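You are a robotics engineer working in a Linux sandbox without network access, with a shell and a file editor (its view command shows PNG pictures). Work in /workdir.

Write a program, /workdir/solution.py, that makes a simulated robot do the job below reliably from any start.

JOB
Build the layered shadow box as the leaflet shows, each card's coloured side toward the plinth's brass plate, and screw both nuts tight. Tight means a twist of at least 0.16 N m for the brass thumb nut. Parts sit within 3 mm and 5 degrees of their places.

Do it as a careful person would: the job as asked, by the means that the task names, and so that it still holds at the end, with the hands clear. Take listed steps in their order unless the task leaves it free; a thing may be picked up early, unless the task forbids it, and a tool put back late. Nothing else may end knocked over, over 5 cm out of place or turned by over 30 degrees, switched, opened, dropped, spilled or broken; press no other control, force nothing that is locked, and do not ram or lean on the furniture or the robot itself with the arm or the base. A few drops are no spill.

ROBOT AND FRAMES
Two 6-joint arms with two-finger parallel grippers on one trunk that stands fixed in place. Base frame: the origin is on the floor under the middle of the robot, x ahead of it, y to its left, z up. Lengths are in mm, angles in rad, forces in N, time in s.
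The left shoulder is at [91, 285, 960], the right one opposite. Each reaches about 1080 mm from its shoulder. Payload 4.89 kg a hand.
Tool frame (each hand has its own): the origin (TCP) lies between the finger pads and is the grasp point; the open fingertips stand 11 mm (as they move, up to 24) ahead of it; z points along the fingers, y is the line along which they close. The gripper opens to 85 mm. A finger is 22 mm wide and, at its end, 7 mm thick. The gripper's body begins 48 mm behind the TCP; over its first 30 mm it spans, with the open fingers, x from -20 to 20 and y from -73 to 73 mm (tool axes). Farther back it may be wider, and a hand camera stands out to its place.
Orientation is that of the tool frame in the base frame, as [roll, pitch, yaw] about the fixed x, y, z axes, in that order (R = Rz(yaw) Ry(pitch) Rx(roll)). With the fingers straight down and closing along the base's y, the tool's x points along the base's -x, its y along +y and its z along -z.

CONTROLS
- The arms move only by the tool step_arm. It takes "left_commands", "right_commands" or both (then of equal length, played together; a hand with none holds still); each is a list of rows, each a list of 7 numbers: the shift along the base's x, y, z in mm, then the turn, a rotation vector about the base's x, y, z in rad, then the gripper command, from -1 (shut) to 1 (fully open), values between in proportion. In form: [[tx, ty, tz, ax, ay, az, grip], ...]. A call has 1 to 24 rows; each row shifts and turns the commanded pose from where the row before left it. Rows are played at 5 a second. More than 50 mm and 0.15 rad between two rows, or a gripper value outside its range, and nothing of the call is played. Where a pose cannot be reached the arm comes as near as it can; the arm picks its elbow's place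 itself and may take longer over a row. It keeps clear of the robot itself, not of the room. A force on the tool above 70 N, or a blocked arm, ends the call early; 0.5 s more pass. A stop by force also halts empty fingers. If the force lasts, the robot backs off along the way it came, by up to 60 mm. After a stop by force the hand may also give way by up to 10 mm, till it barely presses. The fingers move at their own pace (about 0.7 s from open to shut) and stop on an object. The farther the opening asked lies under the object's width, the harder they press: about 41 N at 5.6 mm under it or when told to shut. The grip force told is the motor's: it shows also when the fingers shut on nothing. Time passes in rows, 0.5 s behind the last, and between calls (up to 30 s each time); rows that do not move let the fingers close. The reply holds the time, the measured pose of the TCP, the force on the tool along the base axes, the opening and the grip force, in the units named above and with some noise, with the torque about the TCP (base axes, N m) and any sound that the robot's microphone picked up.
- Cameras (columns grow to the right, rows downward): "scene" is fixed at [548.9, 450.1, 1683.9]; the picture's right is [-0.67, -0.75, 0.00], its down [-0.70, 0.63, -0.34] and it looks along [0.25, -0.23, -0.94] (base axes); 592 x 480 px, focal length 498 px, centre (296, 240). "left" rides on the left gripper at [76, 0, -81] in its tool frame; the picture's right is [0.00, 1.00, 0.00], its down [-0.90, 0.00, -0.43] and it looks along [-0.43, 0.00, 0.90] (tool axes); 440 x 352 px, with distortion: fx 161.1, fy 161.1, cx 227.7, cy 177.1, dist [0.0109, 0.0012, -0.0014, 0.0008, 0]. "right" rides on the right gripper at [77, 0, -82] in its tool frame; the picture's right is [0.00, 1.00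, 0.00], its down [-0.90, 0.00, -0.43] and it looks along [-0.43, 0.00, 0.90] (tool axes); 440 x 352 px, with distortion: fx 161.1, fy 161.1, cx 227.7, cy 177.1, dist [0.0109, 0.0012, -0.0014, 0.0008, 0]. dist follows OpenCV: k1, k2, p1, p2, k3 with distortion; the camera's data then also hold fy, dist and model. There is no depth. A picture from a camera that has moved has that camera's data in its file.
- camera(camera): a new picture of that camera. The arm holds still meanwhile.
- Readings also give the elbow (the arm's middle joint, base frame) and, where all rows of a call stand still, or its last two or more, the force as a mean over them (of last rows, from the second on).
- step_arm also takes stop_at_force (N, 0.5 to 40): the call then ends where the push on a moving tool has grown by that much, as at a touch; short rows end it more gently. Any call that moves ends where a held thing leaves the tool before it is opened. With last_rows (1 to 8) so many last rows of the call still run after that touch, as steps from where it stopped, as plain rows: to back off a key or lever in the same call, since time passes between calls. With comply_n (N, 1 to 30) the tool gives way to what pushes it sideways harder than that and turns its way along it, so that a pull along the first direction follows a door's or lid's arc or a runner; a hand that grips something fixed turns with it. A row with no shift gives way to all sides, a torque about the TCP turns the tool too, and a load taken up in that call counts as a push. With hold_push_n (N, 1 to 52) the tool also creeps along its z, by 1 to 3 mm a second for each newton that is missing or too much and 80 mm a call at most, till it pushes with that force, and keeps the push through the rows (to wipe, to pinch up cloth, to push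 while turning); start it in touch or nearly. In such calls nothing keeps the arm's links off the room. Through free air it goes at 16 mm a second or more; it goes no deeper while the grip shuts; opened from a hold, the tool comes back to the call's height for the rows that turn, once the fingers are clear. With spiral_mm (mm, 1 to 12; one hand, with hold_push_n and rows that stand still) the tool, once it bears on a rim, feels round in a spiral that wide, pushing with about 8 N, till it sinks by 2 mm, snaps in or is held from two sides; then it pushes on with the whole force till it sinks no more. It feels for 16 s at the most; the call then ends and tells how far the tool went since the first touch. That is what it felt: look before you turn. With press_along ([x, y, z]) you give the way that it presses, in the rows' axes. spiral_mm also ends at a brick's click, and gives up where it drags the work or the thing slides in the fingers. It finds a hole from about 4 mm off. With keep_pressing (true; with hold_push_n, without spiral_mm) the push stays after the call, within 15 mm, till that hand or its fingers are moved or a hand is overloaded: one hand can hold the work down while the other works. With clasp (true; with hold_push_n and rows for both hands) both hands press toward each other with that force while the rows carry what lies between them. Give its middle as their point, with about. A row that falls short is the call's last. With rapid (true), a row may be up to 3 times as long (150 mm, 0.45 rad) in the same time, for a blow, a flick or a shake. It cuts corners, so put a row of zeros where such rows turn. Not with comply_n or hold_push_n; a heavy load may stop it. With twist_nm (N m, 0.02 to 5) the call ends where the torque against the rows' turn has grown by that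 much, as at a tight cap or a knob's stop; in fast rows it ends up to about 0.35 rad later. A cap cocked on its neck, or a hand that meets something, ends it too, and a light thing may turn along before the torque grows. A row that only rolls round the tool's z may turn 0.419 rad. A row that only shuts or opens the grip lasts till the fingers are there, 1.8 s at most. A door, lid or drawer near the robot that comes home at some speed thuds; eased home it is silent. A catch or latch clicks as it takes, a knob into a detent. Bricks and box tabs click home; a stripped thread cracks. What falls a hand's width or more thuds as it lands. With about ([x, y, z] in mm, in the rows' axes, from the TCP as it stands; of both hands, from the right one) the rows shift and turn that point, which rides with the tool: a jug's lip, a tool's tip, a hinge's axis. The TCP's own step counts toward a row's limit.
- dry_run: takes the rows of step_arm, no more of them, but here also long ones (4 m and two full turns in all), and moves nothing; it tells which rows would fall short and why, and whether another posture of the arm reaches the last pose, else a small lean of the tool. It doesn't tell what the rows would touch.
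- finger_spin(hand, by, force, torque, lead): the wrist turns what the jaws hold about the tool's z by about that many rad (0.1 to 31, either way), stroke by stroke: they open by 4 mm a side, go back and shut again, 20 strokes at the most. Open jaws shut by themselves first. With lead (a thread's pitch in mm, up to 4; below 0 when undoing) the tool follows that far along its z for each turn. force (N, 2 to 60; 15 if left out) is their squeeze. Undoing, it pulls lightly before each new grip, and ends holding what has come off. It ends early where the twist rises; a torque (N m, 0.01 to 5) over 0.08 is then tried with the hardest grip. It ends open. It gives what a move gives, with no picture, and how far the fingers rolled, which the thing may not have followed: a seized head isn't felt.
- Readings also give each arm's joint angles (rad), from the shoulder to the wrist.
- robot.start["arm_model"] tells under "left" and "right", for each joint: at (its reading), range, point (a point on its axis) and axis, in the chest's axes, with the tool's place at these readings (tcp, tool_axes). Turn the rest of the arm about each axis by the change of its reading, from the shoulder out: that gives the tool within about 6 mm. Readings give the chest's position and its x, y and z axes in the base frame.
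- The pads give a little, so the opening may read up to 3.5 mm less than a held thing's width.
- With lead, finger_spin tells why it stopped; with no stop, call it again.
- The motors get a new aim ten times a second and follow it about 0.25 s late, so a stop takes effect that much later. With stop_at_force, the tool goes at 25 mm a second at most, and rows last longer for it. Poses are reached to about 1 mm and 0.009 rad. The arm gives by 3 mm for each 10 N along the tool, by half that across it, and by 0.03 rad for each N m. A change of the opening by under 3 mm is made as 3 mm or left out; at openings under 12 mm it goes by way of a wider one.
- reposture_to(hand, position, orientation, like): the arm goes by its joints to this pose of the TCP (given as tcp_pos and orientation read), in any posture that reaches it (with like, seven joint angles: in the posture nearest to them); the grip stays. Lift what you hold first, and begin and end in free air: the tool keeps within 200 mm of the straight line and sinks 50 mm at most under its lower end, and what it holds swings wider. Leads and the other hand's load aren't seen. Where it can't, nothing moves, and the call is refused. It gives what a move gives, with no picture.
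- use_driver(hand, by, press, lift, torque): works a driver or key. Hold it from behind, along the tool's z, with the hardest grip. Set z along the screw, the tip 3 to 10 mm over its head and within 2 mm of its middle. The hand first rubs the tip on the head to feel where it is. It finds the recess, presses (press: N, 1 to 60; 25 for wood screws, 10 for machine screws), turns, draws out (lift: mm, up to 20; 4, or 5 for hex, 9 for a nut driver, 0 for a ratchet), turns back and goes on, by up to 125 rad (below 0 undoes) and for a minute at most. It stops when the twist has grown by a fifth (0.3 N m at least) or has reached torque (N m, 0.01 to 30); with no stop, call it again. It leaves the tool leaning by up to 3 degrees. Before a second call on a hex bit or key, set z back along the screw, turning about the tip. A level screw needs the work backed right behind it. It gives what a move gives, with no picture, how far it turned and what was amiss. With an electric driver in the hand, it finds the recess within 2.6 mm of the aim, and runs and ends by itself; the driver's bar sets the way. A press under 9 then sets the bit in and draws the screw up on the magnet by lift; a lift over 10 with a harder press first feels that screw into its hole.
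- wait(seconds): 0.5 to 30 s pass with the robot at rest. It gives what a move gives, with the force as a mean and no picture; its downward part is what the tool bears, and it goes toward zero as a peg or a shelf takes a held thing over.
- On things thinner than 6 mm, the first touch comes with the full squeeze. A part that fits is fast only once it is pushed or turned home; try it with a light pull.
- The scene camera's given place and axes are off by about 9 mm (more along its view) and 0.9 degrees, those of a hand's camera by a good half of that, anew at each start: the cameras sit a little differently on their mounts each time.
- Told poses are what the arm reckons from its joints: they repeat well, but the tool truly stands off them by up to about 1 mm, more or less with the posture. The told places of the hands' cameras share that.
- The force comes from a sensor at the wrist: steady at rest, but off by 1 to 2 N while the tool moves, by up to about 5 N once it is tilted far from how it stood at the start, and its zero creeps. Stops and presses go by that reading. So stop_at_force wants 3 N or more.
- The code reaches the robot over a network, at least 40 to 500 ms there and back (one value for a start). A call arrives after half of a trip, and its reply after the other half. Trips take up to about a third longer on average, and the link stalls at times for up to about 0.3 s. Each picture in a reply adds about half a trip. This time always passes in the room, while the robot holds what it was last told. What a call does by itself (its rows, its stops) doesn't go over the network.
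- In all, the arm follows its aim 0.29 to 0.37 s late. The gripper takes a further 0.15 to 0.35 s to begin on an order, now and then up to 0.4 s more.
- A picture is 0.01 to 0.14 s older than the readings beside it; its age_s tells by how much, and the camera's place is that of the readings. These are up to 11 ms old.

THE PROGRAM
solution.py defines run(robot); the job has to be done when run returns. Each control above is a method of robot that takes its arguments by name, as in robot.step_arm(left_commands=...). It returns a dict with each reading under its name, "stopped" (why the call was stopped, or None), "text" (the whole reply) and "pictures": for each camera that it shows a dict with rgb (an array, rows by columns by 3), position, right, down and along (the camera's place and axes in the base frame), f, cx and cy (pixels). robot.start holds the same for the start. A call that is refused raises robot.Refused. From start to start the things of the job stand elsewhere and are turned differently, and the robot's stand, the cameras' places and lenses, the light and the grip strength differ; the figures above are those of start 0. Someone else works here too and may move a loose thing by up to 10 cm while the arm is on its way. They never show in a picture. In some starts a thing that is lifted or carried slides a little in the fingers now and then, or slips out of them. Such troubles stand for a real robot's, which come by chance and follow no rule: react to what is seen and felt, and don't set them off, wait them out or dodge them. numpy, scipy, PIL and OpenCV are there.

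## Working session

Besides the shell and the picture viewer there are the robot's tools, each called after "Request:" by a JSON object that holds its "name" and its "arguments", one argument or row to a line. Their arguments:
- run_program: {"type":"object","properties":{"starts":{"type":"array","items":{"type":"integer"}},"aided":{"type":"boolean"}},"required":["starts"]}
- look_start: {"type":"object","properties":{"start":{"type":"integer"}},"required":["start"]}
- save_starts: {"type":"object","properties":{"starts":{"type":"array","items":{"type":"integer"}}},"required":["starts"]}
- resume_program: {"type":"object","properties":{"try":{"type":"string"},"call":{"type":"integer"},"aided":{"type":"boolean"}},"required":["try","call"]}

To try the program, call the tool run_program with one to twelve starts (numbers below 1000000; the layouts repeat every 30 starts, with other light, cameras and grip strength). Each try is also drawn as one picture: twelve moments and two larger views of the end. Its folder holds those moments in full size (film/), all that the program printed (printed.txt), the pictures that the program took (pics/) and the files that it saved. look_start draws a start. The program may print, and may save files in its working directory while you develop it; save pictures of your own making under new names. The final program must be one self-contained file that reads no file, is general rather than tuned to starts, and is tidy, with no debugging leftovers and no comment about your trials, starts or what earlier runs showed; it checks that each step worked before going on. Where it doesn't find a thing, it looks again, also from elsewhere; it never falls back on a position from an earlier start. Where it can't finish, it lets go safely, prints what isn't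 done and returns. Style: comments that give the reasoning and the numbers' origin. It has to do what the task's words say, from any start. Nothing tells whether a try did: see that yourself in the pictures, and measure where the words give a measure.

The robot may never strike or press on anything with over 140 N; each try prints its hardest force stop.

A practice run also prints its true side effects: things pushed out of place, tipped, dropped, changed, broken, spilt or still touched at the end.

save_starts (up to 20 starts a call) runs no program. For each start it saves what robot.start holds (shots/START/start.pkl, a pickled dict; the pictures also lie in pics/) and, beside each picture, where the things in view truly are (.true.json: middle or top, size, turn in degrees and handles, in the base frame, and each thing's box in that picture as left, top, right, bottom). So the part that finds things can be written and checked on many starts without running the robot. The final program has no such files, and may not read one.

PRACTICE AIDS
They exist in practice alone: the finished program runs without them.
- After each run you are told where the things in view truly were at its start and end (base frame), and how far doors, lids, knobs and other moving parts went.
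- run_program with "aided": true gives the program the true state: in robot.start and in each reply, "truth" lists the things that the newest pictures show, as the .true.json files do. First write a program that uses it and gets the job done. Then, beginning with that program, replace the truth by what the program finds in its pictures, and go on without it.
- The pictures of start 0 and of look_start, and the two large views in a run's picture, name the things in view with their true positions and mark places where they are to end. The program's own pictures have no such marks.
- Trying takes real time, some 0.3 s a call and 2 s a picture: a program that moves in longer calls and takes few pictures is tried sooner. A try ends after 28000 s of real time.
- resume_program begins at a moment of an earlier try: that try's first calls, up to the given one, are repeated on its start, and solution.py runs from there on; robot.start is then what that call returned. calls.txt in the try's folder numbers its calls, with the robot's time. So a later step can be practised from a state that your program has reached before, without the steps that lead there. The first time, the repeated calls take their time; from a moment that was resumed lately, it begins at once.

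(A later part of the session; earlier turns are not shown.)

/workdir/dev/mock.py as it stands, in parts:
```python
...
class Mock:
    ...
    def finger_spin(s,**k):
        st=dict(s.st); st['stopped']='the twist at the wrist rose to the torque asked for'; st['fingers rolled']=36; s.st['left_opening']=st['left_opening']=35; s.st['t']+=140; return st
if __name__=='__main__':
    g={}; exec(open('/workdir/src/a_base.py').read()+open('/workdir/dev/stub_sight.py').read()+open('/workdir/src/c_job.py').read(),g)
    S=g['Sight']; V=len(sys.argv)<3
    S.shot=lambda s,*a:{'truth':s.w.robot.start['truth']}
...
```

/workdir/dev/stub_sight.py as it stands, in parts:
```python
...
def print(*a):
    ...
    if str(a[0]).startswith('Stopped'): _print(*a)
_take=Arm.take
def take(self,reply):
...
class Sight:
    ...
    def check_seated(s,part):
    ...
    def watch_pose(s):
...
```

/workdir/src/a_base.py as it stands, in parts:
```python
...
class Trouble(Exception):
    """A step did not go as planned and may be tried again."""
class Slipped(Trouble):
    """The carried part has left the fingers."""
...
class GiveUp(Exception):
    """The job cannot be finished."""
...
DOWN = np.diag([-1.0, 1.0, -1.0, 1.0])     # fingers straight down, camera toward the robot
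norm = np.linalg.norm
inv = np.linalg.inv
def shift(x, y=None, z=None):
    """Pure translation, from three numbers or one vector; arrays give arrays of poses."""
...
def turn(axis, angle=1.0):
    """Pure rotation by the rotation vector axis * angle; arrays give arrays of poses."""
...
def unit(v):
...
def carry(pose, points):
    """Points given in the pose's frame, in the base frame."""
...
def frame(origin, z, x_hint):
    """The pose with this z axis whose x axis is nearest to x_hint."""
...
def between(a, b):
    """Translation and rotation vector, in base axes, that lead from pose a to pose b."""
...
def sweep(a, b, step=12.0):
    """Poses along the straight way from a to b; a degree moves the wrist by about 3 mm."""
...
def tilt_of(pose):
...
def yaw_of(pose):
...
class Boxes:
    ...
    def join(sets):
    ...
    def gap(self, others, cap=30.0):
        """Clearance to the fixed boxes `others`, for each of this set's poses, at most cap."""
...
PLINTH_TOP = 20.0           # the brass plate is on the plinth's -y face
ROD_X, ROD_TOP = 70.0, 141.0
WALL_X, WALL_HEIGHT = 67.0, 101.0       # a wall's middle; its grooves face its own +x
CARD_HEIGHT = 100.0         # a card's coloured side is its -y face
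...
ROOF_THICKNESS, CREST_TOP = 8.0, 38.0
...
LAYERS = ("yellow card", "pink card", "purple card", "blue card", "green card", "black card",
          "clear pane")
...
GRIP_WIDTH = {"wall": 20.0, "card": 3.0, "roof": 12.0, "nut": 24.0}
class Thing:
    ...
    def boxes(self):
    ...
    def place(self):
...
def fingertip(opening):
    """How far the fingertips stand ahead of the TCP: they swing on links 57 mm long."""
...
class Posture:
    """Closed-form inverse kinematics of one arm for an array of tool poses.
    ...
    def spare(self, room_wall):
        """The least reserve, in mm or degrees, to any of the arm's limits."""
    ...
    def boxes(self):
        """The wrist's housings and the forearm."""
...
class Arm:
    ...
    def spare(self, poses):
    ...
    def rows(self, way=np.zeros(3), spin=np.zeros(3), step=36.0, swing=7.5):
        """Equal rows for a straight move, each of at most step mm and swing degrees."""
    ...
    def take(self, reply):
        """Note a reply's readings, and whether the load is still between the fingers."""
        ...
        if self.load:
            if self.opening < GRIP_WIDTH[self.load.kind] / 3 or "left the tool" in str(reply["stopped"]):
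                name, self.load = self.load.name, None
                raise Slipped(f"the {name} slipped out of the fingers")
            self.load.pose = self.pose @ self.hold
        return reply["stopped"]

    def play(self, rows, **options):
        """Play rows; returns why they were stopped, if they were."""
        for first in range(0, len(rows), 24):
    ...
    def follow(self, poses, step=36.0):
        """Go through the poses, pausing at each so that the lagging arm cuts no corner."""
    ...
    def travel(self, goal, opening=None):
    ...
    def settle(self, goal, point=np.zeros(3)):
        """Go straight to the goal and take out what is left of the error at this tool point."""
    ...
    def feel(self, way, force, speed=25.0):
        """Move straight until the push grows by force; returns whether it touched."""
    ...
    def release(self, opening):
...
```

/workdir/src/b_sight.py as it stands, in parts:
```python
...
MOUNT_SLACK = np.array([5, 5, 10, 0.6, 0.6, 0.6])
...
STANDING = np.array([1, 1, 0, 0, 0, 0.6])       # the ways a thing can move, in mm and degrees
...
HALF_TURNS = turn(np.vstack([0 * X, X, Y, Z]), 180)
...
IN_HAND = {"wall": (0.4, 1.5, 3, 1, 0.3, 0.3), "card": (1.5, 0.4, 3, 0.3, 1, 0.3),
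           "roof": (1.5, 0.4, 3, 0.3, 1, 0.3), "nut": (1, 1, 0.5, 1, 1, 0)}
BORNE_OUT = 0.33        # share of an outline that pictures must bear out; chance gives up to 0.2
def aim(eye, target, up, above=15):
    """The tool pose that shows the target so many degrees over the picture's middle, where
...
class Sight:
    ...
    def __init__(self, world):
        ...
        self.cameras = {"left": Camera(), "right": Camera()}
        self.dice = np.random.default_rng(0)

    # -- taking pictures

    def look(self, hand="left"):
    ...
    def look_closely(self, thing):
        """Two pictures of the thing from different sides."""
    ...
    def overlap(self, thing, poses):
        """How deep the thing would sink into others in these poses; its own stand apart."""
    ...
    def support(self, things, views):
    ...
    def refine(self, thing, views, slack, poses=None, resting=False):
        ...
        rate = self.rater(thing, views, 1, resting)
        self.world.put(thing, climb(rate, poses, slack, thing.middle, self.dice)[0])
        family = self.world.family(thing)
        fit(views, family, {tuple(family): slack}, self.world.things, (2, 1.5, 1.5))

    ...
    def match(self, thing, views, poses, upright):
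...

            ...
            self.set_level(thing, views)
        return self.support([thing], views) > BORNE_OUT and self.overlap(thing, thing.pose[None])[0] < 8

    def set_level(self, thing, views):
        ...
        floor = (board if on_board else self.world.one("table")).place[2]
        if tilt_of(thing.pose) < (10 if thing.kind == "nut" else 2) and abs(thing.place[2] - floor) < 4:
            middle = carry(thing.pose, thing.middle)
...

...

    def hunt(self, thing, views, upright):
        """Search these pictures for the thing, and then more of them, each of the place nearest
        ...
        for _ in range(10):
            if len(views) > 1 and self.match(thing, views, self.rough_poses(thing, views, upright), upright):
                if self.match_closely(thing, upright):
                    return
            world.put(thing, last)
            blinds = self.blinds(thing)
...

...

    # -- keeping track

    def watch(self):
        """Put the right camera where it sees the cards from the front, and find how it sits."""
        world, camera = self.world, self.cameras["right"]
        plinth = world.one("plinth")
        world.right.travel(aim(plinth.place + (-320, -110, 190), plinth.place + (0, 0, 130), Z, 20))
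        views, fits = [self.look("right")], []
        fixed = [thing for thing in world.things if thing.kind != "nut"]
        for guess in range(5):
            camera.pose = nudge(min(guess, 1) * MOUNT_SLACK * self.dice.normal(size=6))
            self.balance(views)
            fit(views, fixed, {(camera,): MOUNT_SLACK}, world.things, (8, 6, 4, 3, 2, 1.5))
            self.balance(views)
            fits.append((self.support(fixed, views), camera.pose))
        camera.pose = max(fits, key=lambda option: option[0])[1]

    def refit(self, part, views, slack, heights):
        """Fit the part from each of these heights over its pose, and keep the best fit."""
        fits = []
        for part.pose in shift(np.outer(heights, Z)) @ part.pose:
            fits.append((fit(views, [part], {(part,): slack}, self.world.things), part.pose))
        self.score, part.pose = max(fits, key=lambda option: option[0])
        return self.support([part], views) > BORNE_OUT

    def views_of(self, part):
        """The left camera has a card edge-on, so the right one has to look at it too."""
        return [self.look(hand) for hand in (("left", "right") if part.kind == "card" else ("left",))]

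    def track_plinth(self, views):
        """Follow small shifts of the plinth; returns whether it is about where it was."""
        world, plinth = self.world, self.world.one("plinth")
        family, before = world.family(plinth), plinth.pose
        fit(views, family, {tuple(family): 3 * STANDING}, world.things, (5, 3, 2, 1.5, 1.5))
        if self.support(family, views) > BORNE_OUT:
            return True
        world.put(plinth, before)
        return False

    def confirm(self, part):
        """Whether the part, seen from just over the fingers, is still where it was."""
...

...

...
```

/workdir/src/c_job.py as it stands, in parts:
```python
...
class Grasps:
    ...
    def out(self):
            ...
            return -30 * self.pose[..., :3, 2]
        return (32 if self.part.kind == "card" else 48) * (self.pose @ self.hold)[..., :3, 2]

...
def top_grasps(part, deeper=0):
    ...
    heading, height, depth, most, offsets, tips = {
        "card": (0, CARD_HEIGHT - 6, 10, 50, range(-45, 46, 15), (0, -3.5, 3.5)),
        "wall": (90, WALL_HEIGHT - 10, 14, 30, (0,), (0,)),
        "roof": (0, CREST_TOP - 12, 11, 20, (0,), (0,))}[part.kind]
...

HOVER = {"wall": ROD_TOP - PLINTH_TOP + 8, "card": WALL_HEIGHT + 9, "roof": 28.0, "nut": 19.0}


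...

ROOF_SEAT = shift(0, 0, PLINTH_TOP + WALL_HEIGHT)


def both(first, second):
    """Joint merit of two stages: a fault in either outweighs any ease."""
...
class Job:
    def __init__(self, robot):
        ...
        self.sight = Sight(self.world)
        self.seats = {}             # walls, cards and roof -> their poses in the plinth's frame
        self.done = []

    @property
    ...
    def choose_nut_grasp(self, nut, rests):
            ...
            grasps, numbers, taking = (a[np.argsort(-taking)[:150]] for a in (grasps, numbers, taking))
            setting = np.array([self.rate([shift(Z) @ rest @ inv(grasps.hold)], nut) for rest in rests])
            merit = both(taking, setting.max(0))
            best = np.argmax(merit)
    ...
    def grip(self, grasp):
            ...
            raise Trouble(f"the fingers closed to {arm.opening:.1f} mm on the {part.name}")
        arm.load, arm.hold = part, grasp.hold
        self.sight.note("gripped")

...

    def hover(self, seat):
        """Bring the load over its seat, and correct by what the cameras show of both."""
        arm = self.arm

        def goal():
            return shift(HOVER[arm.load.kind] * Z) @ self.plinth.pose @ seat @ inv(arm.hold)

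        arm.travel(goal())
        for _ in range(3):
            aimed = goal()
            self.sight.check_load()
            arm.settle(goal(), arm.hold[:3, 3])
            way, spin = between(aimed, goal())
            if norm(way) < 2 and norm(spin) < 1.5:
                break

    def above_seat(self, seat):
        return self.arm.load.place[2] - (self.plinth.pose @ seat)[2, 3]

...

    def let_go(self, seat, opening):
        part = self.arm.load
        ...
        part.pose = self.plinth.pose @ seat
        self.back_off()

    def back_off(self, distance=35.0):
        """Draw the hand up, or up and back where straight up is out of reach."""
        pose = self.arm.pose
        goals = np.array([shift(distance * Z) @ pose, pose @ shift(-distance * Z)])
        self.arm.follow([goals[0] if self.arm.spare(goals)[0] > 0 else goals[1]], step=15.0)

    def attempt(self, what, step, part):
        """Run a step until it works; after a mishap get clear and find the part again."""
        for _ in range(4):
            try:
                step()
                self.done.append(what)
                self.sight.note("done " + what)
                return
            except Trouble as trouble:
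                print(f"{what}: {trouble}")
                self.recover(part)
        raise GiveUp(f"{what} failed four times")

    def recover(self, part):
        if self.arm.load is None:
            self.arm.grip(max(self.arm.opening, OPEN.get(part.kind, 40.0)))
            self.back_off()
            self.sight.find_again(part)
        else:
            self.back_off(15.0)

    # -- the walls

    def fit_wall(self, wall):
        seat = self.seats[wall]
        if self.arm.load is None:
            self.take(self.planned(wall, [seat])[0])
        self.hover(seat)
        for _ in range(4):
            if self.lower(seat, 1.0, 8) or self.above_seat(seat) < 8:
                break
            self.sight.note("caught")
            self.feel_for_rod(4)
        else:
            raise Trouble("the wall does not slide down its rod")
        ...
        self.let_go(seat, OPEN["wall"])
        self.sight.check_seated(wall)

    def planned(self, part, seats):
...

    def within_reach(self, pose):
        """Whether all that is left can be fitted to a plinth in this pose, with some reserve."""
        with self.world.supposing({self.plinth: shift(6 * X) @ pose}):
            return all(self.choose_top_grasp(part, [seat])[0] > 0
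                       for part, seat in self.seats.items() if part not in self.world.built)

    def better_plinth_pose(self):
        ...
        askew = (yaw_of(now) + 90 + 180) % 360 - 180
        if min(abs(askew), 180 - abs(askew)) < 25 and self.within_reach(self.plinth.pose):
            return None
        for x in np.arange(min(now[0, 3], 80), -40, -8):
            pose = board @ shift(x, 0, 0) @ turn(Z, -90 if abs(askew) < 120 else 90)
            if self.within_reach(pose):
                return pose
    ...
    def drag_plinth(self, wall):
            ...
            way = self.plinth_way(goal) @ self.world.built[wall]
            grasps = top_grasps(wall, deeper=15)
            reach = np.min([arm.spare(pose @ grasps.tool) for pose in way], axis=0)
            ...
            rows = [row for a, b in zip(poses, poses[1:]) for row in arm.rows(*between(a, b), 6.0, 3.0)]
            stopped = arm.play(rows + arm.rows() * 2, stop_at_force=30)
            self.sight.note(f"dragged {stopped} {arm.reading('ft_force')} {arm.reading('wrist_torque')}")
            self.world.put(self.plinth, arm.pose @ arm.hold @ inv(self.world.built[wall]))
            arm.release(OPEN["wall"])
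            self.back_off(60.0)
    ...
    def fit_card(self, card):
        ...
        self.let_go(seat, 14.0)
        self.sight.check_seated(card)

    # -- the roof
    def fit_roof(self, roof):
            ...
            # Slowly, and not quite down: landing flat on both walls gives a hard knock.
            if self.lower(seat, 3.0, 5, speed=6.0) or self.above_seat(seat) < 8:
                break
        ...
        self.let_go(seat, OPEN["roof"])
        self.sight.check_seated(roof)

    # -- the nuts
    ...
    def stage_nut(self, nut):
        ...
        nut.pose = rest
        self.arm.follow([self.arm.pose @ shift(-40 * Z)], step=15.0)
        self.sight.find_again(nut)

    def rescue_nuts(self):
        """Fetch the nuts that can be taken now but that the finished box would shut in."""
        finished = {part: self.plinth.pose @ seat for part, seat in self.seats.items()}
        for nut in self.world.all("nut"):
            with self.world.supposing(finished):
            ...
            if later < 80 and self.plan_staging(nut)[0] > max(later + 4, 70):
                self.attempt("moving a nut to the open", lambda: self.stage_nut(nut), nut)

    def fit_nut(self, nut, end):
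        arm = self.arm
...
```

```bash
cd /workdir; grep -h -E "spin|seated nut" runs/011_start{38,43,47,51}/log.txt | cut -c1-150 | sed 's/the twist at the wrist rose to the torque asked for/TIGHT/'; grep -h finger_spin runs/011_start38/calls.txt | head -3 | cut -c1-250; grep -h -A1 -B1 dragged runs/011_start{39,57,48}/log.txt | cut -c1-200
```

```text
t=475.8 spin None 18.151 tcp [855.8 374.7 908.1] op 36.0 
t=537.7 spin None 15.708 tcp [855.5 374.7 905.6] op 36.0 
t=572.0 spin TIGHT 3.979 tcp [855.9 374.9 905.2] op 36.4 
   seated nut ([855.0, 375.0, 885.0], -22.0, 0)
t=674.3 spin None 18.326 tcp [854.6 234.2 909. ] op 35.4 
t=735.0 spin None 15.708 tcp [854.8 234.7 906.7] op 35.4 
t=768.7 spin TIGHT 3.979 tcp [854.9 234.6 906.1] op 35.7 
   seated nut ([854.0, 235.0, 885.0], 138.0, 0)
t=586.1 spin None 18.151 tcp [843.3 389.1 909. ] op 35.5 
t=649.2 spin None 15.708 tcp [842.3 389.4 907. ] op 35.5 
t=685.5 spin TIGHT 3.944 tcp [842.4 389.5 906.4] op 36.3 
   seated nut ([842.0, 391.0, 885.0], -22.0, 0)
t=813.7 spin None 18.326 tcp [833.2 250.  909.9] op 35.5 
t=877.1 spin None 15.708 tcp [833.  249.7 907. ] op 35.5 
t=913.3 spin TIGHT 3.927 tcp [832.7 249.7 906.2] op 36.3 
   seated nut ([833.0, 250.0, 885.0], -24.0, 0)
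t=511.5 spin None 18.326 tcp [851.9 329.5 910.4] op 36.0 
t=573.0 spin None 15.708 tcp [852.3 329.8 908.2] op 36.0 
t=608.5 spin TIGHT 4.067 tcp [852.2 329.8 908.2] op 36.4 
   seated nut ([852.0, 330.0, 885.0], -135.0, 0)
t=699.8 spin None 18.5 tcp [854.7 190.  908.5] op 36.0 
t=761.9 spin None 15.708 tcp [852.4 189.8 906.6] op 35.5 
t=795.9 spin TIGHT 3.613 tcp [853.2 189.7 906.3] op 36.4 
   seated nut ([853.0, 190.0, 885.0], 49.0, 0)
t=538.4 spin None 18.326 tcp [854.  329.2 909.7] op 35.9 
t=600.5 spin None 15.708 tcp [854.3 329.  907. ] op 35.6 
t=634.7 spin TIGHT 3.979 tcp [854.  329.1 906.3] op 36.5 
   seated nut ([855.0, 328.0, 885.0], 41.0, 0)
t=738.5 spin None 18.5 tcp [863.3 187.9 907.9] op 35.1 
t=801.4 spin None 15.708 tcp [864.1 188.1 906.6] op 35.1 
t=835.3 spin TIGHT 3.543 tcp [864.1 188.1 905.9] op 35.1 
   seated nut ([864.0, 188.0, 885.0], -31.0, 0)
246 475.8 s finger_spin
247 537.7 s finger_spin
248 572.0 s finger_spin
t=77.4 gripped tcp [904.4 371.7 855.2] op 20.0 wall off [0.  0.  0.5] yaw -90.0 tilt 0
t=79.6 dragged None [7.8, 0.2, 1.2] [0.01, -0.32, 0.33] tcp [883.9 372.  855.8] op 20.0 wall off [ 0.6  0.1 -0.3] yaw -89.0 tilt 1
   found plinth [888.0, 305.0, 820.0] -88.0 0
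t=98.4 gripped tcp [884.5 371.8 855.4] op 20.0 wall off [ 1.6  0.1 -0.3] yaw -89.0 tilt 0
t=99.8 dragged None [4.9, 0.2, 0.0] [0.02, -0.49, 0.3] tcp [882.3 372.1 855.2] op 20.0 wall off [ 0.3 -0.1  0.3] yaw -89.0 tilt 0
   found plinth [886.0, 305.0, 820.0] -88.0 0
t=114.2 gripped tcp [882.7 372.  855.4] op 20.0 wall off [ 0.3 -0.1 -0.7] yaw -89.0 tilt 0
t=115.6 dragged None [3.5, 0.5, 1.1] [0.01, -0.17, 0.33] tcp [879.2 372.3 855.7] op 20.0 wall off [ 0.6  0.7 -0.2] yaw -89.0 tilt 0
   found plinth [883.0, 306.0, 820.0] -88.0 0
--
  ## inhand t 89.2 wall off(tool) [-1.1 -0.5 -0.3] tilt 6 vs 1.2 tcp [884.2 372.4 860.2]
t=89.2 dragged None [10.1, 1.9, 6.4] [0.09, -0.37, 0.38] tcp [884.2 372.4 860.2] op 20.4 wall off [ 1.1 -0.5  0.3] yaw -89.0 tilt 6
  !! t=95.6 plinth expected [887.1 305.8 754. ] is [896.0, 305.0, 820.0] -88.0 0
--
t=89.7 gripped tcp [803.  237.2 855.4] op 19.9 wall off [-0.2 -0.3  0.5] yaw 4.0 tilt 0
t=99.2 dragged None [5.9, 0.8, -0.2] [0.12, -0.17, -0.44] tcp [863.8 188.6 856. ] op 20.3 wall off [ 0.   0.3 -0.5] yaw 88.0 tilt 1
  !! t=105.5 plinth expected [865.  256.  750.3] is [868.0, 256.0, 820.0] -92.0 0
```

```bash
cd /workdir; python - <<'EOF'
p='src/b_sight.py'; s=open(p).read()
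s=s[:s.index("    # -- keeping track")]
s+='''    # -- keeping track

    def watch(self):
        """Put the right camera where it sees the cards from the front, and find how it sits."""
        world, camera = self.world, self.cameras["right"]
        plinth = world.one("plinth")
        world.right.travel(aim(plinth.place + (-320, -110, 190), plinth.place + (0, 0, 130), Z, 20))
        views, white, fits = [self.look("right")], camera.white, []
        things = [thing for thing in world.things if thing.kind != "nut"]
        for guess in range(5):
            camera.pose, camera.white = nudge(min(guess, 1) * MOUNT_SLACK * self.dice.normal(size=6)), white
            self.balance(views)
            fit(views, things, {(camera,): MOUNT_SLACK}, world.things, (8, 6, 4, 3, 2, 1.5))
            self.balance(views)
            fits.append((self.support(things, views), camera.pose, camera.white))
        _, camera.pose, camera.white = max(fits, key=lambda option: option[0])

    def views_of(self, part):
        """The left camera has a card edge-on, so the right one has to look at it too."""
        return [self.look(hand) for hand in (("left", "right") if part.kind == "card" else ("left",))]

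    def refit(self, part, views, slack, heights=(0,), reaches=(3, 2, 1.5, 1.5)):
        """Fit the part from each of these heights over its pose, and keep the best fit if the
        pictures bear it out; returns whether they do. A built part is fitted with the plinth."""
        world = self.world
        things, loose = world.family(part), {tuple(world.family(part)): slack}
        if part in world.built:
            things = world.family(world.one("plinth"))
            loose[tuple(things)] = 2 * STANDING

        def restore(poses):
            for thing, pose in zip(things, poses):
                thing.pose = pose

        begun, fits = [thing.pose for thing in things], []
        for height in heights:
            restore(begun)
            part.pose = shift(height * Z) @ part.pose
            fits.append((fit(views, things, loose, world.things, reaches), [thing.pose for thing in things]))
        restore(max(fits, key=lambda option: option[0])[1])
        found = self.support(world.family(part), views) > BORNE_OUT
        if not found:
            restore(begun)
        return found

    def confirm(self, thing, views=None):
        """Follow a small shift of the thing; returns whether it is still about where it was.

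        The view from just over the fingers may be poor, so a thing that has only now been
        found from close by is trusted.
        """
        thing = self.world.one("plinth") if thing in self.world.built else thing
        # A card's foot stays in its holder, but it may lean by 4 degrees.
        slack = (1, 0.5, 0, 1.5, 0, 0.3) if thing.kind == "card" else 2.5 * STANDING
        found = self.refit(thing, views or [self.look()], slack, reaches=(5, 3, 2, 1.5, 1.5))
        fresh, self.fresh = self.fresh, None
        return found or thing is fresh

    def find_again(self, thing, *guesses):
        """Look closely where the thing is thought to be, and hunt for it from there."""
        self.hunt(thing, self.look_closely(thing), thing.kind == "plinth", thing.pose, *guesses)
        self.fresh = thing

    def check_load(self):
        """See where the plinth stands, and how far the load has slid in the fingers."""
        arm, plinth = self.world.left, self.world.one("plinth")
        load, views = arm.load, self.views_of(arm.load)
        if not self.confirm(plinth, views):
            self.find_again(plinth)
        elif self.refit(load, views, IN_HAND[load.kind], range(0, -4 if load.kind == "nut" else -20, -4)):
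            arm.hold = inv(arm.pose) @ load.pose

    def height_over_seat(self, part):
        """How high a built part stands over its seat, or infinity if it is not seen there."""
        world, plinth = self.world, self.world.one("plinth")
        slack = (0.5, 0.5, 3, 0.7, 0.7, 0.3)
        # A nut's height does not show from straight above.
        if part.kind == "nut" or not self.refit(part, self.views_of(part), slack, range(0, 30, 5)):
            views = self.look_closely(part)
            if not self.confirm(plinth, views):
                self.find_again(plinth)
                views = self.look_closely(part)
            if not self.refit(part, views, slack, range(0, 15 if part.kind == "nut" else 100, 5)):
                return np.inf
        height = part.place[2] - (plinth.pose @ world.built[part])[2, 3]
        world.put(plinth, plinth.pose)
        return height
'''
s=s.replace('''        self.dice = np.random.default_rng(0)

    # -- taking pictures''','''        self.dice = np.random.default_rng(0)
        self.fresh = None           # the thing that was last found from close by

    # -- taking pictures''')
s=s.replace('''        self.world.put(thing, climb(rate, poses, slack, thing.middle, self.dice)[0])
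''','''        best = climb(rate, poses, slack, thing.middle, self.dice)[0]
        if thing.kind == "plinth":      # its outline does not tell front from back
            best = max(best @ HALF_TURNS[::3], key=lambda pose: pose[:, 0] @ thing.pose[:, 0])
        self.world.put(thing, best)
''')
s=s.replace("        return self.support([thing], views) > BORNE_OUT and self.overlap(thing, thing.pose[None])[0] < 8",
"        return (self.support(self.world.family(thing), views) > BORNE_OUT\n                and self.overlap(thing, thing.pose[None])[0] < 8)")
s=s.replace("    def hunt(self, thing, views, upright):","    def hunt(self, thing, views, upright, *guesses):")
s=s.replace('''            if len(views) > 1 and self.match(thing, views, self.rough_poses(thing, views, upright), upright):
                if self.match_closely(thing, upright):
                    return
''','''            poses = np.array([*guesses, *self.rough_poses(thing, views, upright)] if len(views) > 1 else [])
            if self.match(thing, views, poses, upright) and self.match_closely(thing, upright):
                return
''')
s=s.replace('''        if tilt_of(thing.pose) < (10 if thing.kind == "nut" else 2) and''','''        if tilt_of(thing.pose) < (10 if thing.kind == "nut" else 1.5) and''')
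open(p,'w').write(s)

p='src/a_base.py'; s=open(p).read()
s=s.replace('''            if self.opening < GRIP_WIDTH[self.load.kind] / 3 or "left the tool" in str(reply["stopped"]):
                name, self.load = self.load.name, None
                raise Slipped(f"the {name} slipped out of the fingers")
            self.load.pose = self.pose @ self.hold
''','''            self.load.pose = self.pose @ self.hold
            if self.opening < GRIP_WIDTH[self.load.kind] / 3 or "left the tool" in str(reply["stopped"]):
                name, self.load = self.load.name, None
                raise Slipped(f"the {name} slipped out of the fingers")
''')
open(p,'w').write(s)

p='src/c_job.py'; s=open(p).read()
import re
s=re.sub(r"\n *self\.sight\.note\(.*\)","",s)
s=s.replace('''"card": (0, CARD_HEIGHT - 6, 10, 50,''','''"card": (0, CARD_HEIGHT - 6, 15, 50,''').replace('''"wall": (90, WALL_HEIGHT - 10, 14, 30,''','''"wall": (90, WALL_HEIGHT - 10, 19, 30,''')
s=s.replace('''(32 if self.part.kind == "card" else 48)''','''(36 if self.part.kind == "card" else 50)''')
s=s.replace('''HOVER = {"wall": ROD_TOP - PLINTH_TOP + 8, "card": WALL_HEIGHT + 9, "roof": 28.0, "nut": 19.0}
''','''# How high over its seat a part first meets a rod or a groove, and where it waits to be looked
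# at: high enough for a part that has slid by 10 mm in the fingers.
MOUTH = {"wall": ROD_TOP - PLINTH_TOP, "card": WALL_HEIGHT, "roof": 20.0, "nut": 12.0}
HOVER = {kind: height + (9 if kind == "nut" else 16) for kind, height in MOUTH.items()}
''')
s=s.replace('''        self.done = []
''','''        self.taken_from = {}        # parts -> where they last rested
''')
s=s.replace('''            setting = np.array([self.rate([shift(Z) @ rest @ inv(grasps.hold)], nut) for rest in rests])
''','''            setting = np.array([self.rate([shift(up * Z) @ rest @ inv(grasps.hold) for up in (1, 30)], nut)
                                for rest in rests])
''')
s=s.replace('''        arm.load, arm.hold = part, grasp.hold
''','''        self.taken_from[part] = part.pose
        arm.load, arm.hold = part, grasp.hold
''')
s=s[:s.index("    def hover(self, seat):")]+'''    def hover(self, seat):
        """Bring the load over its seat, and correct by what the cameras show of both."""
        arm = self.arm

        def goal():
            return shift(HOVER[arm.load.kind] * Z) @ self.plinth.pose @ seat() @ inv(arm.hold)

        for _ in range(4):
            arm.travel(goal())
            self.sight.check_load()
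            way, spin = between(arm.pose, goal())
            if norm(way) < 3 and norm(spin) < 1.5:
                arm.settle(goal(), arm.hold[:3, 3])
                return
        raise Trouble(f"the {arm.load.name} does not come to rest over its place")
'''.replace("seat()","seat")+s[s.index("\n    def above_seat(self, seat):"):]
s=s[:s.index("    def let_go(self, seat, opening):")]+'''    def back_off(self, distance=35.0):
        """Draw the hand away: straight up, or by the way that leaves more room."""
        arm, pose = self.arm, self.arm.pose
        behind, home = -pose[:3, 2], unit((Posture(1, pose[None]).shoulder - pose[:3, 3]) * (1, 1, 0))
        ways = distance * unit(np.array([Z] if arm.load else [Z, Z + behind, behind, Z + 0.4 * home]))
        fixed = self.world.obstacles(arm, arm.load)
        merit = []
        for way in ways:
            poses = sweep(pose, shift(way) @ pose, 5.0)[1:]
            room = np.minimum(arm.boxes(poses).gap(fixed, 3.0), arm.spare(poses) + 3)
            merit.append(room.mean() - 0.1 * len(merit))
        arm.follow([shift(ways[np.argmax(merit)]) @ pose], step=15.0)

    def let_go(self, seat, opening):
        """Let the load drop the last bit, and see that it has gone home."""
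        part = self.arm.load
        self.arm.release(opening)
        self.world.built[part] = seat
        part.pose = self.plinth.pose @ seat
        self.back_off()
        for _ in range(3):
            height = self.sight.height_over_seat(part)
            # Close to the camera, things look up to 2 mm higher than they are.
            if height < 3:
                return
            if np.isinf(height):
                break
            print(f"the {part.name} stands {height:.0f} mm high and is pressed home")
            self.press_home(part, height)
        del self.world.built[part]
        raise Trouble(f"the {part.name} does not sit in its place")

    def press_home(self, part, height):
        """Push the part down with the shut fingertips; a wall is pushed beside its rod."""
        arm = self.arm
        top = {"wall": (-3, 22, WALL_HEIGHT), "card": (0, 0, CARD_HEIGHT), "roof": (0, 0, CREST_TOP)}[part.kind]
        grasps = top_grasps(part)
        poses = np.array([frame(carry(part.pose, top) + (height + 15) * Z, pose[:3, 2], pose[:3, 0])
                          for pose in grasps.pose]) @ shift(-fingertip(0) * Z)
        arm.travel(poses[np.argmax(self.rate([poses], part) - 3 * grasps.penalty)], 0.0)
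        arm.feel(-(height + 19) * Z, 10, speed=8.0)
        self.back_off()

    def attempt(self, step, part):
        """Do a step with a part until it works; after a mishap get clear and find the part again."""
        for _ in range(6):
            try:
                return step(part)
            except Trouble as trouble:
                print(f"Trying again, because {trouble}.")
                self.recover(part, isinstance(trouble, Slipped))
        raise GiveUp(f"six attempts with the {part.name} have failed")

    def recover(self, part, slipped):
        arm, world = self.arm, self.world
        if arm.load:
            self.back_off(15.0)
            return
        if not slipped:
            arm.grip(max(arm.opening, OPEN[part.kind]))
        guesses = [self.taken_from[part]] if part in self.taken_from else []
        if slipped:
            part.pose = shift((world.one("board").place[2] - part.place[2]) * Z) @ part.pose
        self.back_off()
        self.sight.find_again(*([self.plinth] if part in world.built else [part, *guesses]))

'''+s[s.index("    # -- the walls\n"):]
s=s.replace('''            if self.lower(seat, 1.0, 8) or self.above_seat(seat) < 8:
                break
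''','''            # A wall that stops lower than this has slid in the fingers or met its dowels.
            if self.lower(seat, 1.0, 8) or self.above_seat(seat) < 20:
                break
''')
s=s.replace("        self.sight.check_seated(wall)\n","").replace("        self.sight.check_seated(card)\n","").replace("        self.sight.check_seated(roof)\n","")
s=s.replace('''    def within_reach(self, pose):
        """Whether all that is left can be fitted to a plinth in this pose, with some reserve."""
        with self.world.supposing({self.plinth: shift(6 * X) @ pose}):''','''    def within_reach(self, pose, reserve):
        """Whether all that is left can be fitted to a plinth in this pose, with this reserve."""
        with self.world.supposing({self.plinth: shift(reserve * X) @ pose}):''')
s=s.replace("self.within_reach(self.plinth.pose):","self.within_reach(self.plinth.pose, 3):").replace('''        for x in np.arange(min(now[0, 3], 80), -40, -8):''','''        for x in np.arange(min(now[0, 3], 80), -40, -5):''').replace("if self.within_reach(pose):","if self.within_reach(pose, 14):     # a dragged plinth lags and springs back by up to 10 mm")
s=s.replace("grasps = top_grasps(wall, deeper=15)","grasps = top_grasps(wall, deeper=15)").replace('''        arm = self.arm
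        for _ in range(3):
            goal = self.better_plinth_pose()''','''        arm = self.arm
        for _ in range(4):
            goal = self.better_plinth_pose()''')
s=s.replace('''            stopped = arm.play(rows + arm.rows() * 2, stop_at_force=30)
            self.world.put(self.plinth, arm.pose @ arm.hold @ inv(self.world.built[wall]))
''','''            arm.play(rows + arm.rows() * 2, stop_at_force=30)
            dragged = arm.pose @ arm.hold @ inv(self.world.built[wall])
            self.world.put(self.plinth, shift(*dragged[:2, 3], goal[2, 3]) @ turn(Z, yaw_of(dragged)))
''')
s=s.replace("self.lower(seat, 3.0, 5, speed=6.0) or self.above_seat(seat) < 8","self.lower(seat, 3.0, 5, speed=6.0) or self.above_seat(seat) < 13")
s=s.replace('''        self.arm.follow([self.arm.pose @ shift(-40 * Z)], step=15.0)
''','''        self.back_off()
''')
s=s.replace('''self.attempt("moving a nut to the open", lambda: self.stage_nut(nut), nut)''','''self.attempt(self.stage_nut, nut)''')
s=s[:s.index("    def fit_nut(self, nut, end):")]+'''    def spin(self, direction, **options):
        """Turn the nut on its rod of pitch 1 until the robot tells why it stopped; returns
        that and the turns made. One call makes about three turns."""
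        turns = 0.0
        for _ in range(4):
            reply = self.world.robot.finger_spin(hand="left", by=31 * direction, lead=direction, **options)
            turns += abs(reply["fingers rolled"]) / (2 * np.pi)
            stopped = self.arm.take(reply)
            if stopped:
                break
        return str(stopped), turns

    def fit_nut(self, nut):
        arm, world = self.arm, self.world
        if arm.load is None:
            for _ in range(4):
                grasp = self.spin_grasp(nut)
                if grasp:
                    break
                self.stage_nut(nut)
            else:
                raise Trouble("the nut does not come to stand upright")
            self.take(grasp)
        # The nut is round, so the tool may come to the rod with any roll.
        seat = inv(self.plinth.pose) @ shift((self.plinth.pose @ self.seats[nut])[:3, 3])
        seat = seat @ inv(frame(np.zeros(3), Z, (inv(arm.hold) @ inv(DOWN))[:3, 0]))
        self.hover(seat)
        # The nut slips 6 mm onto the rod before it bites, and is down after six turns.
        for _ in range(3):
            self.lower(seat, 3.5, 3, speed=6.0)
            if self.above_seat(seat) < 8.5:
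                break
            self.feel_for_rod(3)
        else:
            raise Trouble("the nut does not go onto its rod")
        arm.load = None
        stopped, turns = self.spin(1, force=15, torque=TWIST)
        tight = "torque asked for" in stopped
        if tight and turns < 4:
            self.spin(-1, force=30)
            arm.grip(0.0)
            arm.load = nut
            raise Trouble("the nut jammed on its thread")
        arm.asked = OPEN["nut"]
        world.built[nut], nut.pose = seat, self.plinth.pose @ seat
        self.back_off()
        if not (self.sight.height_over_seat(nut) < 4 and tight):
            del world.built[nut]
            raise Trouble("the nut is not tight on the roof")

    # -- all of it

    def build(self):
        world = self.world
        self.helper.travel(PARK)
        self.sight.survey()
        shoulder = Posture(1, DOWN[None]).shoulder
        ends = sorted((1, -1), key=lambda e: norm((self.plinth.pose @ wall_seat(e))[:3, 3] - shoulder))
        walls = sorted(world.all("wall"), key=lambda wall: wall.place[0])
        cards = sorted(world.all("card"), key=lambda card: LAYERS.index(card.name))
        roof, nuts = world.one("roof"), world.all("nut")
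        self.seats = {**{wall: wall_seat(end) for wall, end in zip(walls, ends)},
                      **{card: card_seat(layer) for layer, card in enumerate(cards)},
                      roof: ROOF_SEAT,
                      **{nut: nut_seat(end) for nut, end in zip(nuts, ends)}}
        self.rescue_nuts()
        self.attempt(self.fit_wall, walls[0])
        self.attempt(self.drag_plinth, walls[0])
        self.attempt(self.fit_wall, walls[1])
        self.sight.watch()
        for card in cards:
            self.attempt(self.fit_card, card)
        self.helper.travel(PARK)
        self.rescue_nuts()
        self.attempt(self.fit_roof, roof)
        for nut in nuts:
            self.attempt(self.fit_nut, nut)

    def withdraw(self):
        """Set down what the hand still holds, and take both hands clear of the work."""
        arm = self.arm
        with contextlib.suppress(Trouble):
            if arm.load:
                arm.travel(shift(LIFT[arm.load.kind] * Z) @ self.taken_from[arm.load] @ inv(arm.hold))
        with contextlib.suppress(Trouble):
            if arm.load:
                arm.feel(-150 * Z, 4)
                arm.release(OPEN[arm.load.kind])
                self.back_off()
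        for hand, pose in ((self.helper, PARK), (arm, REST)):
            with contextlib.suppress(Trouble):
                hand.travel(pose)


def run(robot):
    job = Job(robot)
    try:
        job.build()
    except (GiveUp, Trouble, robot.Refused) as reason:
        left = [part.name for part in job.seats if part not in job.world.built] or ["all parts"]
        print(f"Stopped, because {reason}. Not fitted: {', '.join(left)}.")
    else:
        print("The shadow box is built and both nuts are tight.")
    job.withdraw()
'''
s=s.replace('''ROOF_SEAT = shift(0, 0, PLINTH_TOP + WALL_HEIGHT)
''','''ROOF_SEAT = shift(0, 0, PLINTH_TOP + WALL_HEIGHT)
TWIST = 0.22        # N m: the 0.16 asked for, with a reserve for the wrist sensor's error
PARK, REST = shift(480, -250, 1050) @ DOWN, shift(600, 300, 1080) @ DOWN    # right and left hand
''')
s=s.replace('''                       for part, seat in self.seats.items() if part not in self.world.built)''','''                       for part, seat in self.seats.items()
                       if part not in self.world.built and part.kind != "nut")''')
s=s.replace('''for part, seat in self.seats.items()}
        for nut''','''for part, seat in self.seats.items() if part.kind != "nut"}
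        for nut''')
s=s.replace("# walls, cards and roof -> their poses","# parts -> their poses")
open(p,'w').write(s)

# the mock follows the new interfaces
p='dev/mock.py'; s=open(p).read()
s=s[:s.index("    S=g['Sight']")]+'''    S=g['Sight']; J=g['Job']; V=len(sys.argv)<3
    S.shot=lambda s,*a:{'truth':s.w.robot.start['truth']}
    def confirm(s,p): s.w.robot.width=g['GRIP_WIDTH'][p.kind]; return True
    S.confirm=confirm; S.check_load=lambda s:None; S.height_over_seat=lambda s,p:0
    S.find_again=lambda s,p,*a:print('   at',p.name,p.place,round(g['tilt_of'](p.pose)),len(s.w.built),end='')
    S.watch=lambda s:s.w.right.travel(s.watch_pose())
    _grip=J.grip
    def grip(s,gr):
        _grip(s,gr); a=s.arm
        if V: print(f"  t={s.world.readings['t']} {a.load.name} tcp {a.pose[:3,3]} z {a.pose[:3,2]*10} x {a.pose[:3,0]} spare {a.spare(a.pose[None])}")
    J.grip=grip; g['print']=lambda *a:print(' |',*a,end='')
    for n in sys.argv[1:]:
        t=time.time(); m=Mock(int(n),g); print('== start',n,end=''); g['run'](m); print(' | sim',m.st['t'],'calls',m.calls,'cpu',round(time.time()-t,1))
'''
open(p,'w').write(s)
EOF
sed -i 's/^_take=Arm.take/_take=Arm.take/' dev/stub_sight.py
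export OMP_NUM_THREADS=1 OPENBLAS_NUM_THREADS=1; (python dev/mock.py $(seq 0 14) > /tmp/o0 2>&1 & python dev/mock.py $(seq 15 29) > /tmp/o1 2>&1; wait); cat /tmp/o0 /tmp/o1 | sed 's/The shadow box is built and both nuts are tight./OK/' | cut -c1-260
```

```text
== start 0 |   ## inhand t 33.8 wall off(tool) [ 0.   0.  40.5] tilt 0 vs 0.0 tcp [659.  73. 885.] |   ## inhand t 38.1 wall off(tool) [ 136.  -249.   157.5] tilt 0 vs 0.0 tcp [ 855.  322. 1002.] |   ## inhand t 45.1 wall off(tool) [ 136.  -249.    40.9] tilt 
== start 1 |   ## inhand t 33.6 wall off(tool) [ 0.   0.  40.5] tilt 0 vs 0.0 tcp [659.  73. 885.] |   ## inhand t 37.9 wall off(tool) [ 136.  -249.   157.5] tilt 0 vs 0.0 tcp [ 855.  322. 1002.] |   ## inhand t 44.9 wall off(tool) [ 136.  -249.    40.9] tilt 
== start 2 |   ## inhand t 33.8 wall off(tool) [ 0.   0.  40.5] tilt 0 vs 0.0 tcp [659.  73. 885.] |   ## inhand t 38.1 wall off(tool) [ 136.  -249.   157.5] tilt 0 vs 0.0 tcp [ 855.  322. 1002.] |   ## inhand t 45.1 wall off(tool) [ 136.  -249.    40.9] tilt 
== start 3 |   ## inhand t 34.0 wall off(tool) [ 0.   0.  40.5] tilt 0 vs 0.0 tcp [659.  73. 885.] |   ## inhand t 38.3 wall off(tool) [ 136.  -249.   157.5] tilt 0 vs 0.0 tcp [ 855.  322. 1002.] |   ## inhand t 45.3 wall off(tool) [ 136.  -249.    40.9] tilt 
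== start 4 |   ## inhand t 33.6 wall off(tool) [ 0.   0.  40.5] tilt 0 vs 0.0 tcp [659.  73. 885.] |   ## inhand t 37.9 wall off(tool) [ 136.  -249.   157.5] tilt 0 vs 0.0 tcp [ 855.  322. 1002.] |   ## inhand t 44.9 wall off(tool) [ 136.  -249.    40.9] tilt 
== start 5 |   ## inhand t 33.4 wall off(tool) [ 0.   0.  40.5] tilt 0 vs 0.0 tcp [659.  73. 885.] |   ## inhand t 37.7 wall off(tool) [ 136.  -249.   157.5] tilt 0 vs 0.0 tcp [ 855.  322. 1002.] |   ## inhand t 44.7 wall off(tool) [ 136.  -249.    40.9] tilt 
== start 6 |   ## inhand t 34.2 wall off(tool) [ 0.   0.  40.5] tilt 0 vs 0.0 tcp [659.  73. 885.] |   ## inhand t 38.5 wall off(tool) [ 136.  -249.   157.5] tilt 0 vs 0.0 tcp [ 855.  322. 1002.] |   ## inhand t 45.5 wall off(tool) [ 136.  -249.    40.9] tilt 
== start 7 |   ## inhand t 33.2 wall off(tool) [ 0.   0.  40.5] tilt 0 vs 0.0 tcp [659.  73. 885.] |   ## inhand t 37.5 wall off(tool) [ 136.  -249.   157.5] tilt 0 vs 0.0 tcp [ 855.  322. 1002.] |   ## inhand t 44.5 wall off(tool) [ 136.  -249.    40.9] tilt 
== start 8 |   ## inhand t 34.2 wall off(tool) [ 0.   0.  40.5] tilt 0 vs 0.0 tcp [659. 123. 885.] |   ## inhand t 38.5 wall off(tool) [ 136.  -249.   157.5] tilt 0 vs 0.0 tcp [ 855.  372. 1002.] |   ## inhand t 45.5 wall off(tool) [ 136.  -249.    40.9] tilt 
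== start 9 |   ## inhand t 34.0 wall off(tool) [ 0.   0.  40.5] tilt 0 vs 0.0 tcp [709. 123. 885.] |   ## inhand t 38.3 wall off(tool) [ 136.  -249.   157.5] tilt 0 vs 0.0 tcp [ 905.  372. 1002.] |   ## inhand t 45.3 wall off(tool) [ 136.  -249.    40.9] tilt 
== start 10 |   ## inhand t 33.8 wall off(tool) [ 0.   0.  40.5] tilt 0 vs 0.0 tcp [659.  73. 885.] |   ## inhand t 38.1 wall off(tool) [ 136.  -249.   157.5] tilt 0 vs 0.0 tcp [ 855.  322. 1002.] |   ## inhand t 45.1 wall off(tool) [ 136.  -249.    40.9] tilt
== start 11 |   ## inhand t 33.2 wall off(tool) [ 0.   0.  40.5] tilt 0 vs 0.0 tcp [659.  73. 885.] |   ## inhand t 37.5 wall off(tool) [ 136.  -249.   157.5] tilt 0 vs 0.0 tcp [ 855.  322. 1002.] |   ## inhand t 44.5 wall off(tool) [ 136.  -249.    40.9] tilt
== start 12 |   ## inhand t 33.8 wall off(tool) [ 0.   0.  40.5] tilt 0 vs 0.0 tcp [659.  73. 885.] |   ## inhand t 38.1 wall off(tool) [ 136.  -249.   157.5] tilt 0 vs 0.0 tcp [ 855.  322. 1002.] |   ## inhand t 45.1 wall off(tool) [ 136.  -249.    40.9] tilt
== start 13 |   ## inhand t 34.6 wall off(tool) [ 0.   0.  40.5] tilt 0 vs 0.0 tcp [659. 123. 885.] |   ## inhand t 38.9 wall off(tool) [ 105.  -271.8  157.5] tilt 0 vs 0.0 tcp [ 842.7  386.8 1002. ] |   ## inhand t 45.9 wall off(tool) [ 105.  -271.8   40.9] t
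== start 14 |   ## inhand t 34.0 wall off(tool) [ 0.   0.  40.5] tilt 0 vs 0.0 tcp [659.  73. 885.] |   ## inhand t 38.3 wall off(tool) [ 136.  -249.   157.5] tilt 0 vs 0.0 tcp [ 855.  322. 1002.] |   ## inhand t 45.3 wall off(tool) [ 136.  -249.    40.9] tilt
== start 15 |   ## inhand t 33.6 wall off(tool) [ 0.   0.  40.5] tilt 0 vs 0.0 tcp [659.  73. 885.] |   ## inhand t 37.9 wall off(tool) [ 136.  -249.   157.5] tilt 0 vs 0.0 tcp [ 855.  322. 1002.] |   ## inhand t 44.9 wall off(tool) [ 136.  -249.    40.9] tilt
== start 16 |   ## inhand t 34.2 wall off(tool) [ 0.   0.  40.5] tilt 0 vs 0.0 tcp [659. 123. 885.] |   ## inhand t 38.5 wall off(tool) [ 136.  -249.   157.5] tilt 0 vs 0.0 tcp [ 855.  372. 1002.] |   ## inhand t 45.5 wall off(tool) [ 136.  -249.    40.9] tilt
== start 17 |   ## inhand t 33.0 wall off(tool) [ 0.   0.  40.5] tilt 0 vs 0.0 tcp [657.  77. 885.] |   ## inhand t 37.3 wall off(tool) [ 136.  -249.   157.5] tilt 0 vs 0.0 tcp [ 853.  326. 1002.] |   ## inhand t 44.3 wall off(tool) [ 136.  -249.    40.9] tilt
== start 18 |   ## inhand t 33.4 wall off(tool) [ 0.   0.  40.5] tilt 0 vs 0.0 tcp [659.  73. 885.] |   ## inhand t 36.7 wall off(tool) [158.1  95.4 157.5] tilt 0 vs 0.0 tcp [ 803.2  237.3 1002. ] |   ## inhand t 43.7 wall off(tool) [158.1  95.4  40.9] tilt 0 
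== start 19 |   ## inhand t 34.8 wall off(tool) [ 0.   0.  40.5] tilt 0 vs 0.0 tcp [659. 173. 885.] |   ## inhand t 38.7 wall off(tool) [ 136.  -249.   157.5] tilt 0 vs 0.0 tcp [ 855.  422. 1002.] |   ## inhand t 45.7 wall off(tool) [ 136.  -249.    40.9] tilt
== start 20 |   ## inhand t 34.0 wall off(tool) [ 0.   0.  40.5] tilt 0 vs 0.0 tcp [659.  73. 885.] |   ## inhand t 38.3 wall off(tool) [ 136.  -249.   157.5] tilt 0 vs 0.0 tcp [ 855.  322. 1002.] |   ## inhand t 45.3 wall off(tool) [ 136.  -249.    40.9] tilt
== start 21 |   ## inhand t 33.8 wall off(tool) [ 0.   0.  40.5] tilt 0 vs 0.0 tcp [659.  73. 885.] |   ## inhand t 38.1 wall off(tool) [ 136.  -249.   157.5] tilt 0 vs 0.0 tcp [ 855.  322. 1002.] |   ## inhand t 45.1 wall off(tool) [ 136.  -249.    40.9] tilt
== start 22 |   ## inhand t 33.6 wall off(tool) [ 0.   0.  40.5] tilt 0 vs 0.0 tcp [659.  73. 885.] |   ## inhand t 37.9 wall off(tool) [ 136.  -249.   157.5] tilt 0 vs 0.0 tcp [ 855.  322. 1002.] |   ## inhand t 44.9 wall off(tool) [ 136.  -249.    40.9] tilt
== start 23 |   ## inhand t 33.6 wall off(tool) [ 0.   0.  40.5] tilt 0 vs 0.0 tcp [659.  73. 885.] |   ## inhand t 37.9 wall off(tool) [ 136.  -249.   157.5] tilt 0 vs 0.0 tcp [ 855.  322. 1002.] |   ## inhand t 44.9 wall off(tool) [ 136.  -249.    40.9] tilt
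== start 24 |   ## inhand t 34.0 wall off(tool) [ 0.   0.  40.5] tilt 0 vs 0.0 tcp [659.  73. 885.] |   ## inhand t 38.3 wall off(tool) [ 136.  -249.   157.5] tilt 0 vs 0.0 tcp [ 855.  322. 1002.] |   ## inhand t 45.3 wall off(tool) [ 136.  -249.    40.9] tilt
== start 25 |   ## inhand t 33.6 wall off(tool) [ 0.   0.  40.5] tilt 0 vs 0.0 tcp [659.  73. 885.] |   ## inhand t 37.9 wall off(tool) [ 136.  -249.   157.5] tilt 0 vs 0.0 tcp [ 855.  322. 1002.] |   ## inhand t 44.9 wall off(tool) [ 136.  -249.    40.9] tilt
== start 26 |   ## inhand t 33.4 wall off(tool) [ 0.   0.  40.5] tilt 0 vs 0.0 tcp [659.  73. 885.] |   ## inhand t 37.7 wall off(tool) [ 136.  -249.   157.5] tilt 0 vs 0.0 tcp [ 855.  322. 1002.] |   ## inhand t 44.7 wall off(tool) [ 136.  -249.    40.9] tilt
== start 27 |   ## inhand t 33.6 wall off(tool) [ 0.   0.  40.5] tilt 0 vs 0.0 tcp [709. 123. 885.] |   ## inhand t 37.9 wall off(tool) [ 136.  -249.   157.5] tilt 0 vs 0.0 tcp [ 905.  372. 1002.] |   ## inhand t 44.9 wall off(tool) [ 136.  -249.    40.9] tilt
== start 28 |   ## inhand t 32.6 nut off(tool) [ 0.7 -0.8 25.5] tilt 0 vs 1.7 tcp [949.1 307.2 803.5] |   ## inhand t 36.7 nut off(tool) [ 43.9 245.7  24.3] tilt 0 vs 0.0 tcp [665.7 254.9 803.5] |   ## inhand t 39.4 nut off(tool) [ 43.2 245.7   0.3] tilt 0 vs 
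== start 29 |   ## inhand t 33.4 wall off(tool) [ 0.   0.  40.5] tilt 0 vs 0.0 tcp [659.  73. 885.] |   ## inhand t 37.7 wall off(tool) [ 136.  -249.   157.5] tilt 0 vs 0.0 tcp [ 855.  322. 1002.] |   ## inhand t 44.7 wall off(tool) [ 136.  -249.    40.9] tilt
```

```bash
cd /workdir; sed -i "s/g\['print'\]=lambda \*a:print(' |',\*a,end='')/g['print']=lambda *a:None if '##' in a[0] else print(' |',a[0].replace('The shadow box is built and both nuts are tight.','OK'),end='')/" dev/mock.py
cat > dev/mockall.sh <<'EOF'
#!/bin/bash
export OMP_NUM_THREADS=1 OPENBLAS_NUM_THREADS=1; cd /tmp
python /workdir/dev/mock.py $(seq 0 14) > /tmp/o0 2>&1 & python /workdir/dev/mock.py $(seq 15 29) > /tmp/o1 2>&1; wait; cat /tmp/o0 /tmp/o1
EOF
chmod +x dev/mockall.sh; cat /tmp/o0 /tmp/o1 | sed -E 's/ \|   ## inhand [^|]*tcp \[[^]]*\]//g; s/The shadow box is built and both nuts are tight./OK/; s/\| sim.*//; s/  +/ /g' | cut -c1-200
```

```text
== start 0 at nut [670. 255. 749.] 0 10 at nut [670. 255. 749.] 0 11 | OK 
== start 1 at nut [680. 255. 761.] 90 10 at nut [670. 255. 749.] 0 10 at nut [670. 255. 749.] 0 11 | OK 
== start 2 at nut [670. 255. 749.] 0 10 at nut [670. 255. 749.] 0 11 | OK 
== start 3 at nut [670. 255. 749.] 0 10 at nut [670. 255. 749.] 0 11 | OK 
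== start 4 at nut [670. 255. 749.] 0 10 at nut [670. 255. 749.] 0 11 | OK 
== start 5 at nut [670. 255. 749.] 0 10 | OK 
== start 6 | Stopped, because a nut lies where the fingers cannot get at it. Not fitted: nut, nut. 
== start 7 at nut [670. 255. 749.] 0 10 at nut [670. 255. 749.] 0 11 | OK 
== start 8 at nut [670. 285. 749.] 0 10 at nut [670. 305. 749.] 0 11 | OK 
== start 9 at plinth [870. 305. 749.] 0 1 at nut [720. 305. 749.] 0 10 at nut [720. 305. 749.] 0 11 | OK 
== start 10 at nut [670. 255. 749.] 0 10 | OK 
== start 11 at nut [670. 255. 749.] 0 10 at nut [670. 255. 749.] 0 11 | OK 
== start 12 | OK 
== start 13 at nut [670. 305. 749.] 0 10 at nut [670. 305. 749.] 0 11 | OK 
== start 14 at nut [670. 255. 749.] 0 10 at nut [670. 255. 749.] 0 11 | OK 
== start 15 at nut [670. 255. 749.] 0 10 at nut [670. 255. 749.] 0 11 | OK 
== start 16 at nut [670. 305. 749.] 0 10 | OK 
== start 17 at nut [688. 239. 749.] 0 10 | OK 
== start 18 at plinth [860. 255. 749.] 0 1 at nut [680. 255. 761.] 90 10 at nut [670. 255. 749.] 0 10 at nut [670. 255. 749.] 0 11 | OK 
== start 19 at nut [670. 355. 749.] 0 11 | OK 
== start 20 at nut [670. 255. 749.] 0 10 at nut [670. 255. 749.] 0 11 | OK 
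== start 21 at nut [670. 255. 749.] 0 10 | OK 
== start 22 at nut [670. 255. 749.] 0 10 at nut [670. 255. 749.] 0 11 | OK 
== start 23 at nut [670. 255. 749.] 0 10 at nut [670. 255. 749.] 0 11 | OK 
== start 24 at nut [670. 255. 749.] 0 10 at nut [670. 255. 749.] 0 11 | OK 
== start 25 at nut [670. 115. 749.] 0 9 at nut [670. 255. 749.] 0 10 | OK 
== start 26 at nut [670. 255. 749.] 0 11 | OK 
== start 27 at plinth [870. 305. 749.] 0 1 at nut [720. 305. 749.] 0 11 | OK 
== start 28 at nut [670. 255. 749.] 0 0 | Stopped, because there is no place for the plinth within reach. Not fitted: wall, yellow card, pink card, purple card, blue card, green card, black card, clea
== start 29 at nut [670. 255. 749.] 0 10 | OK 
```

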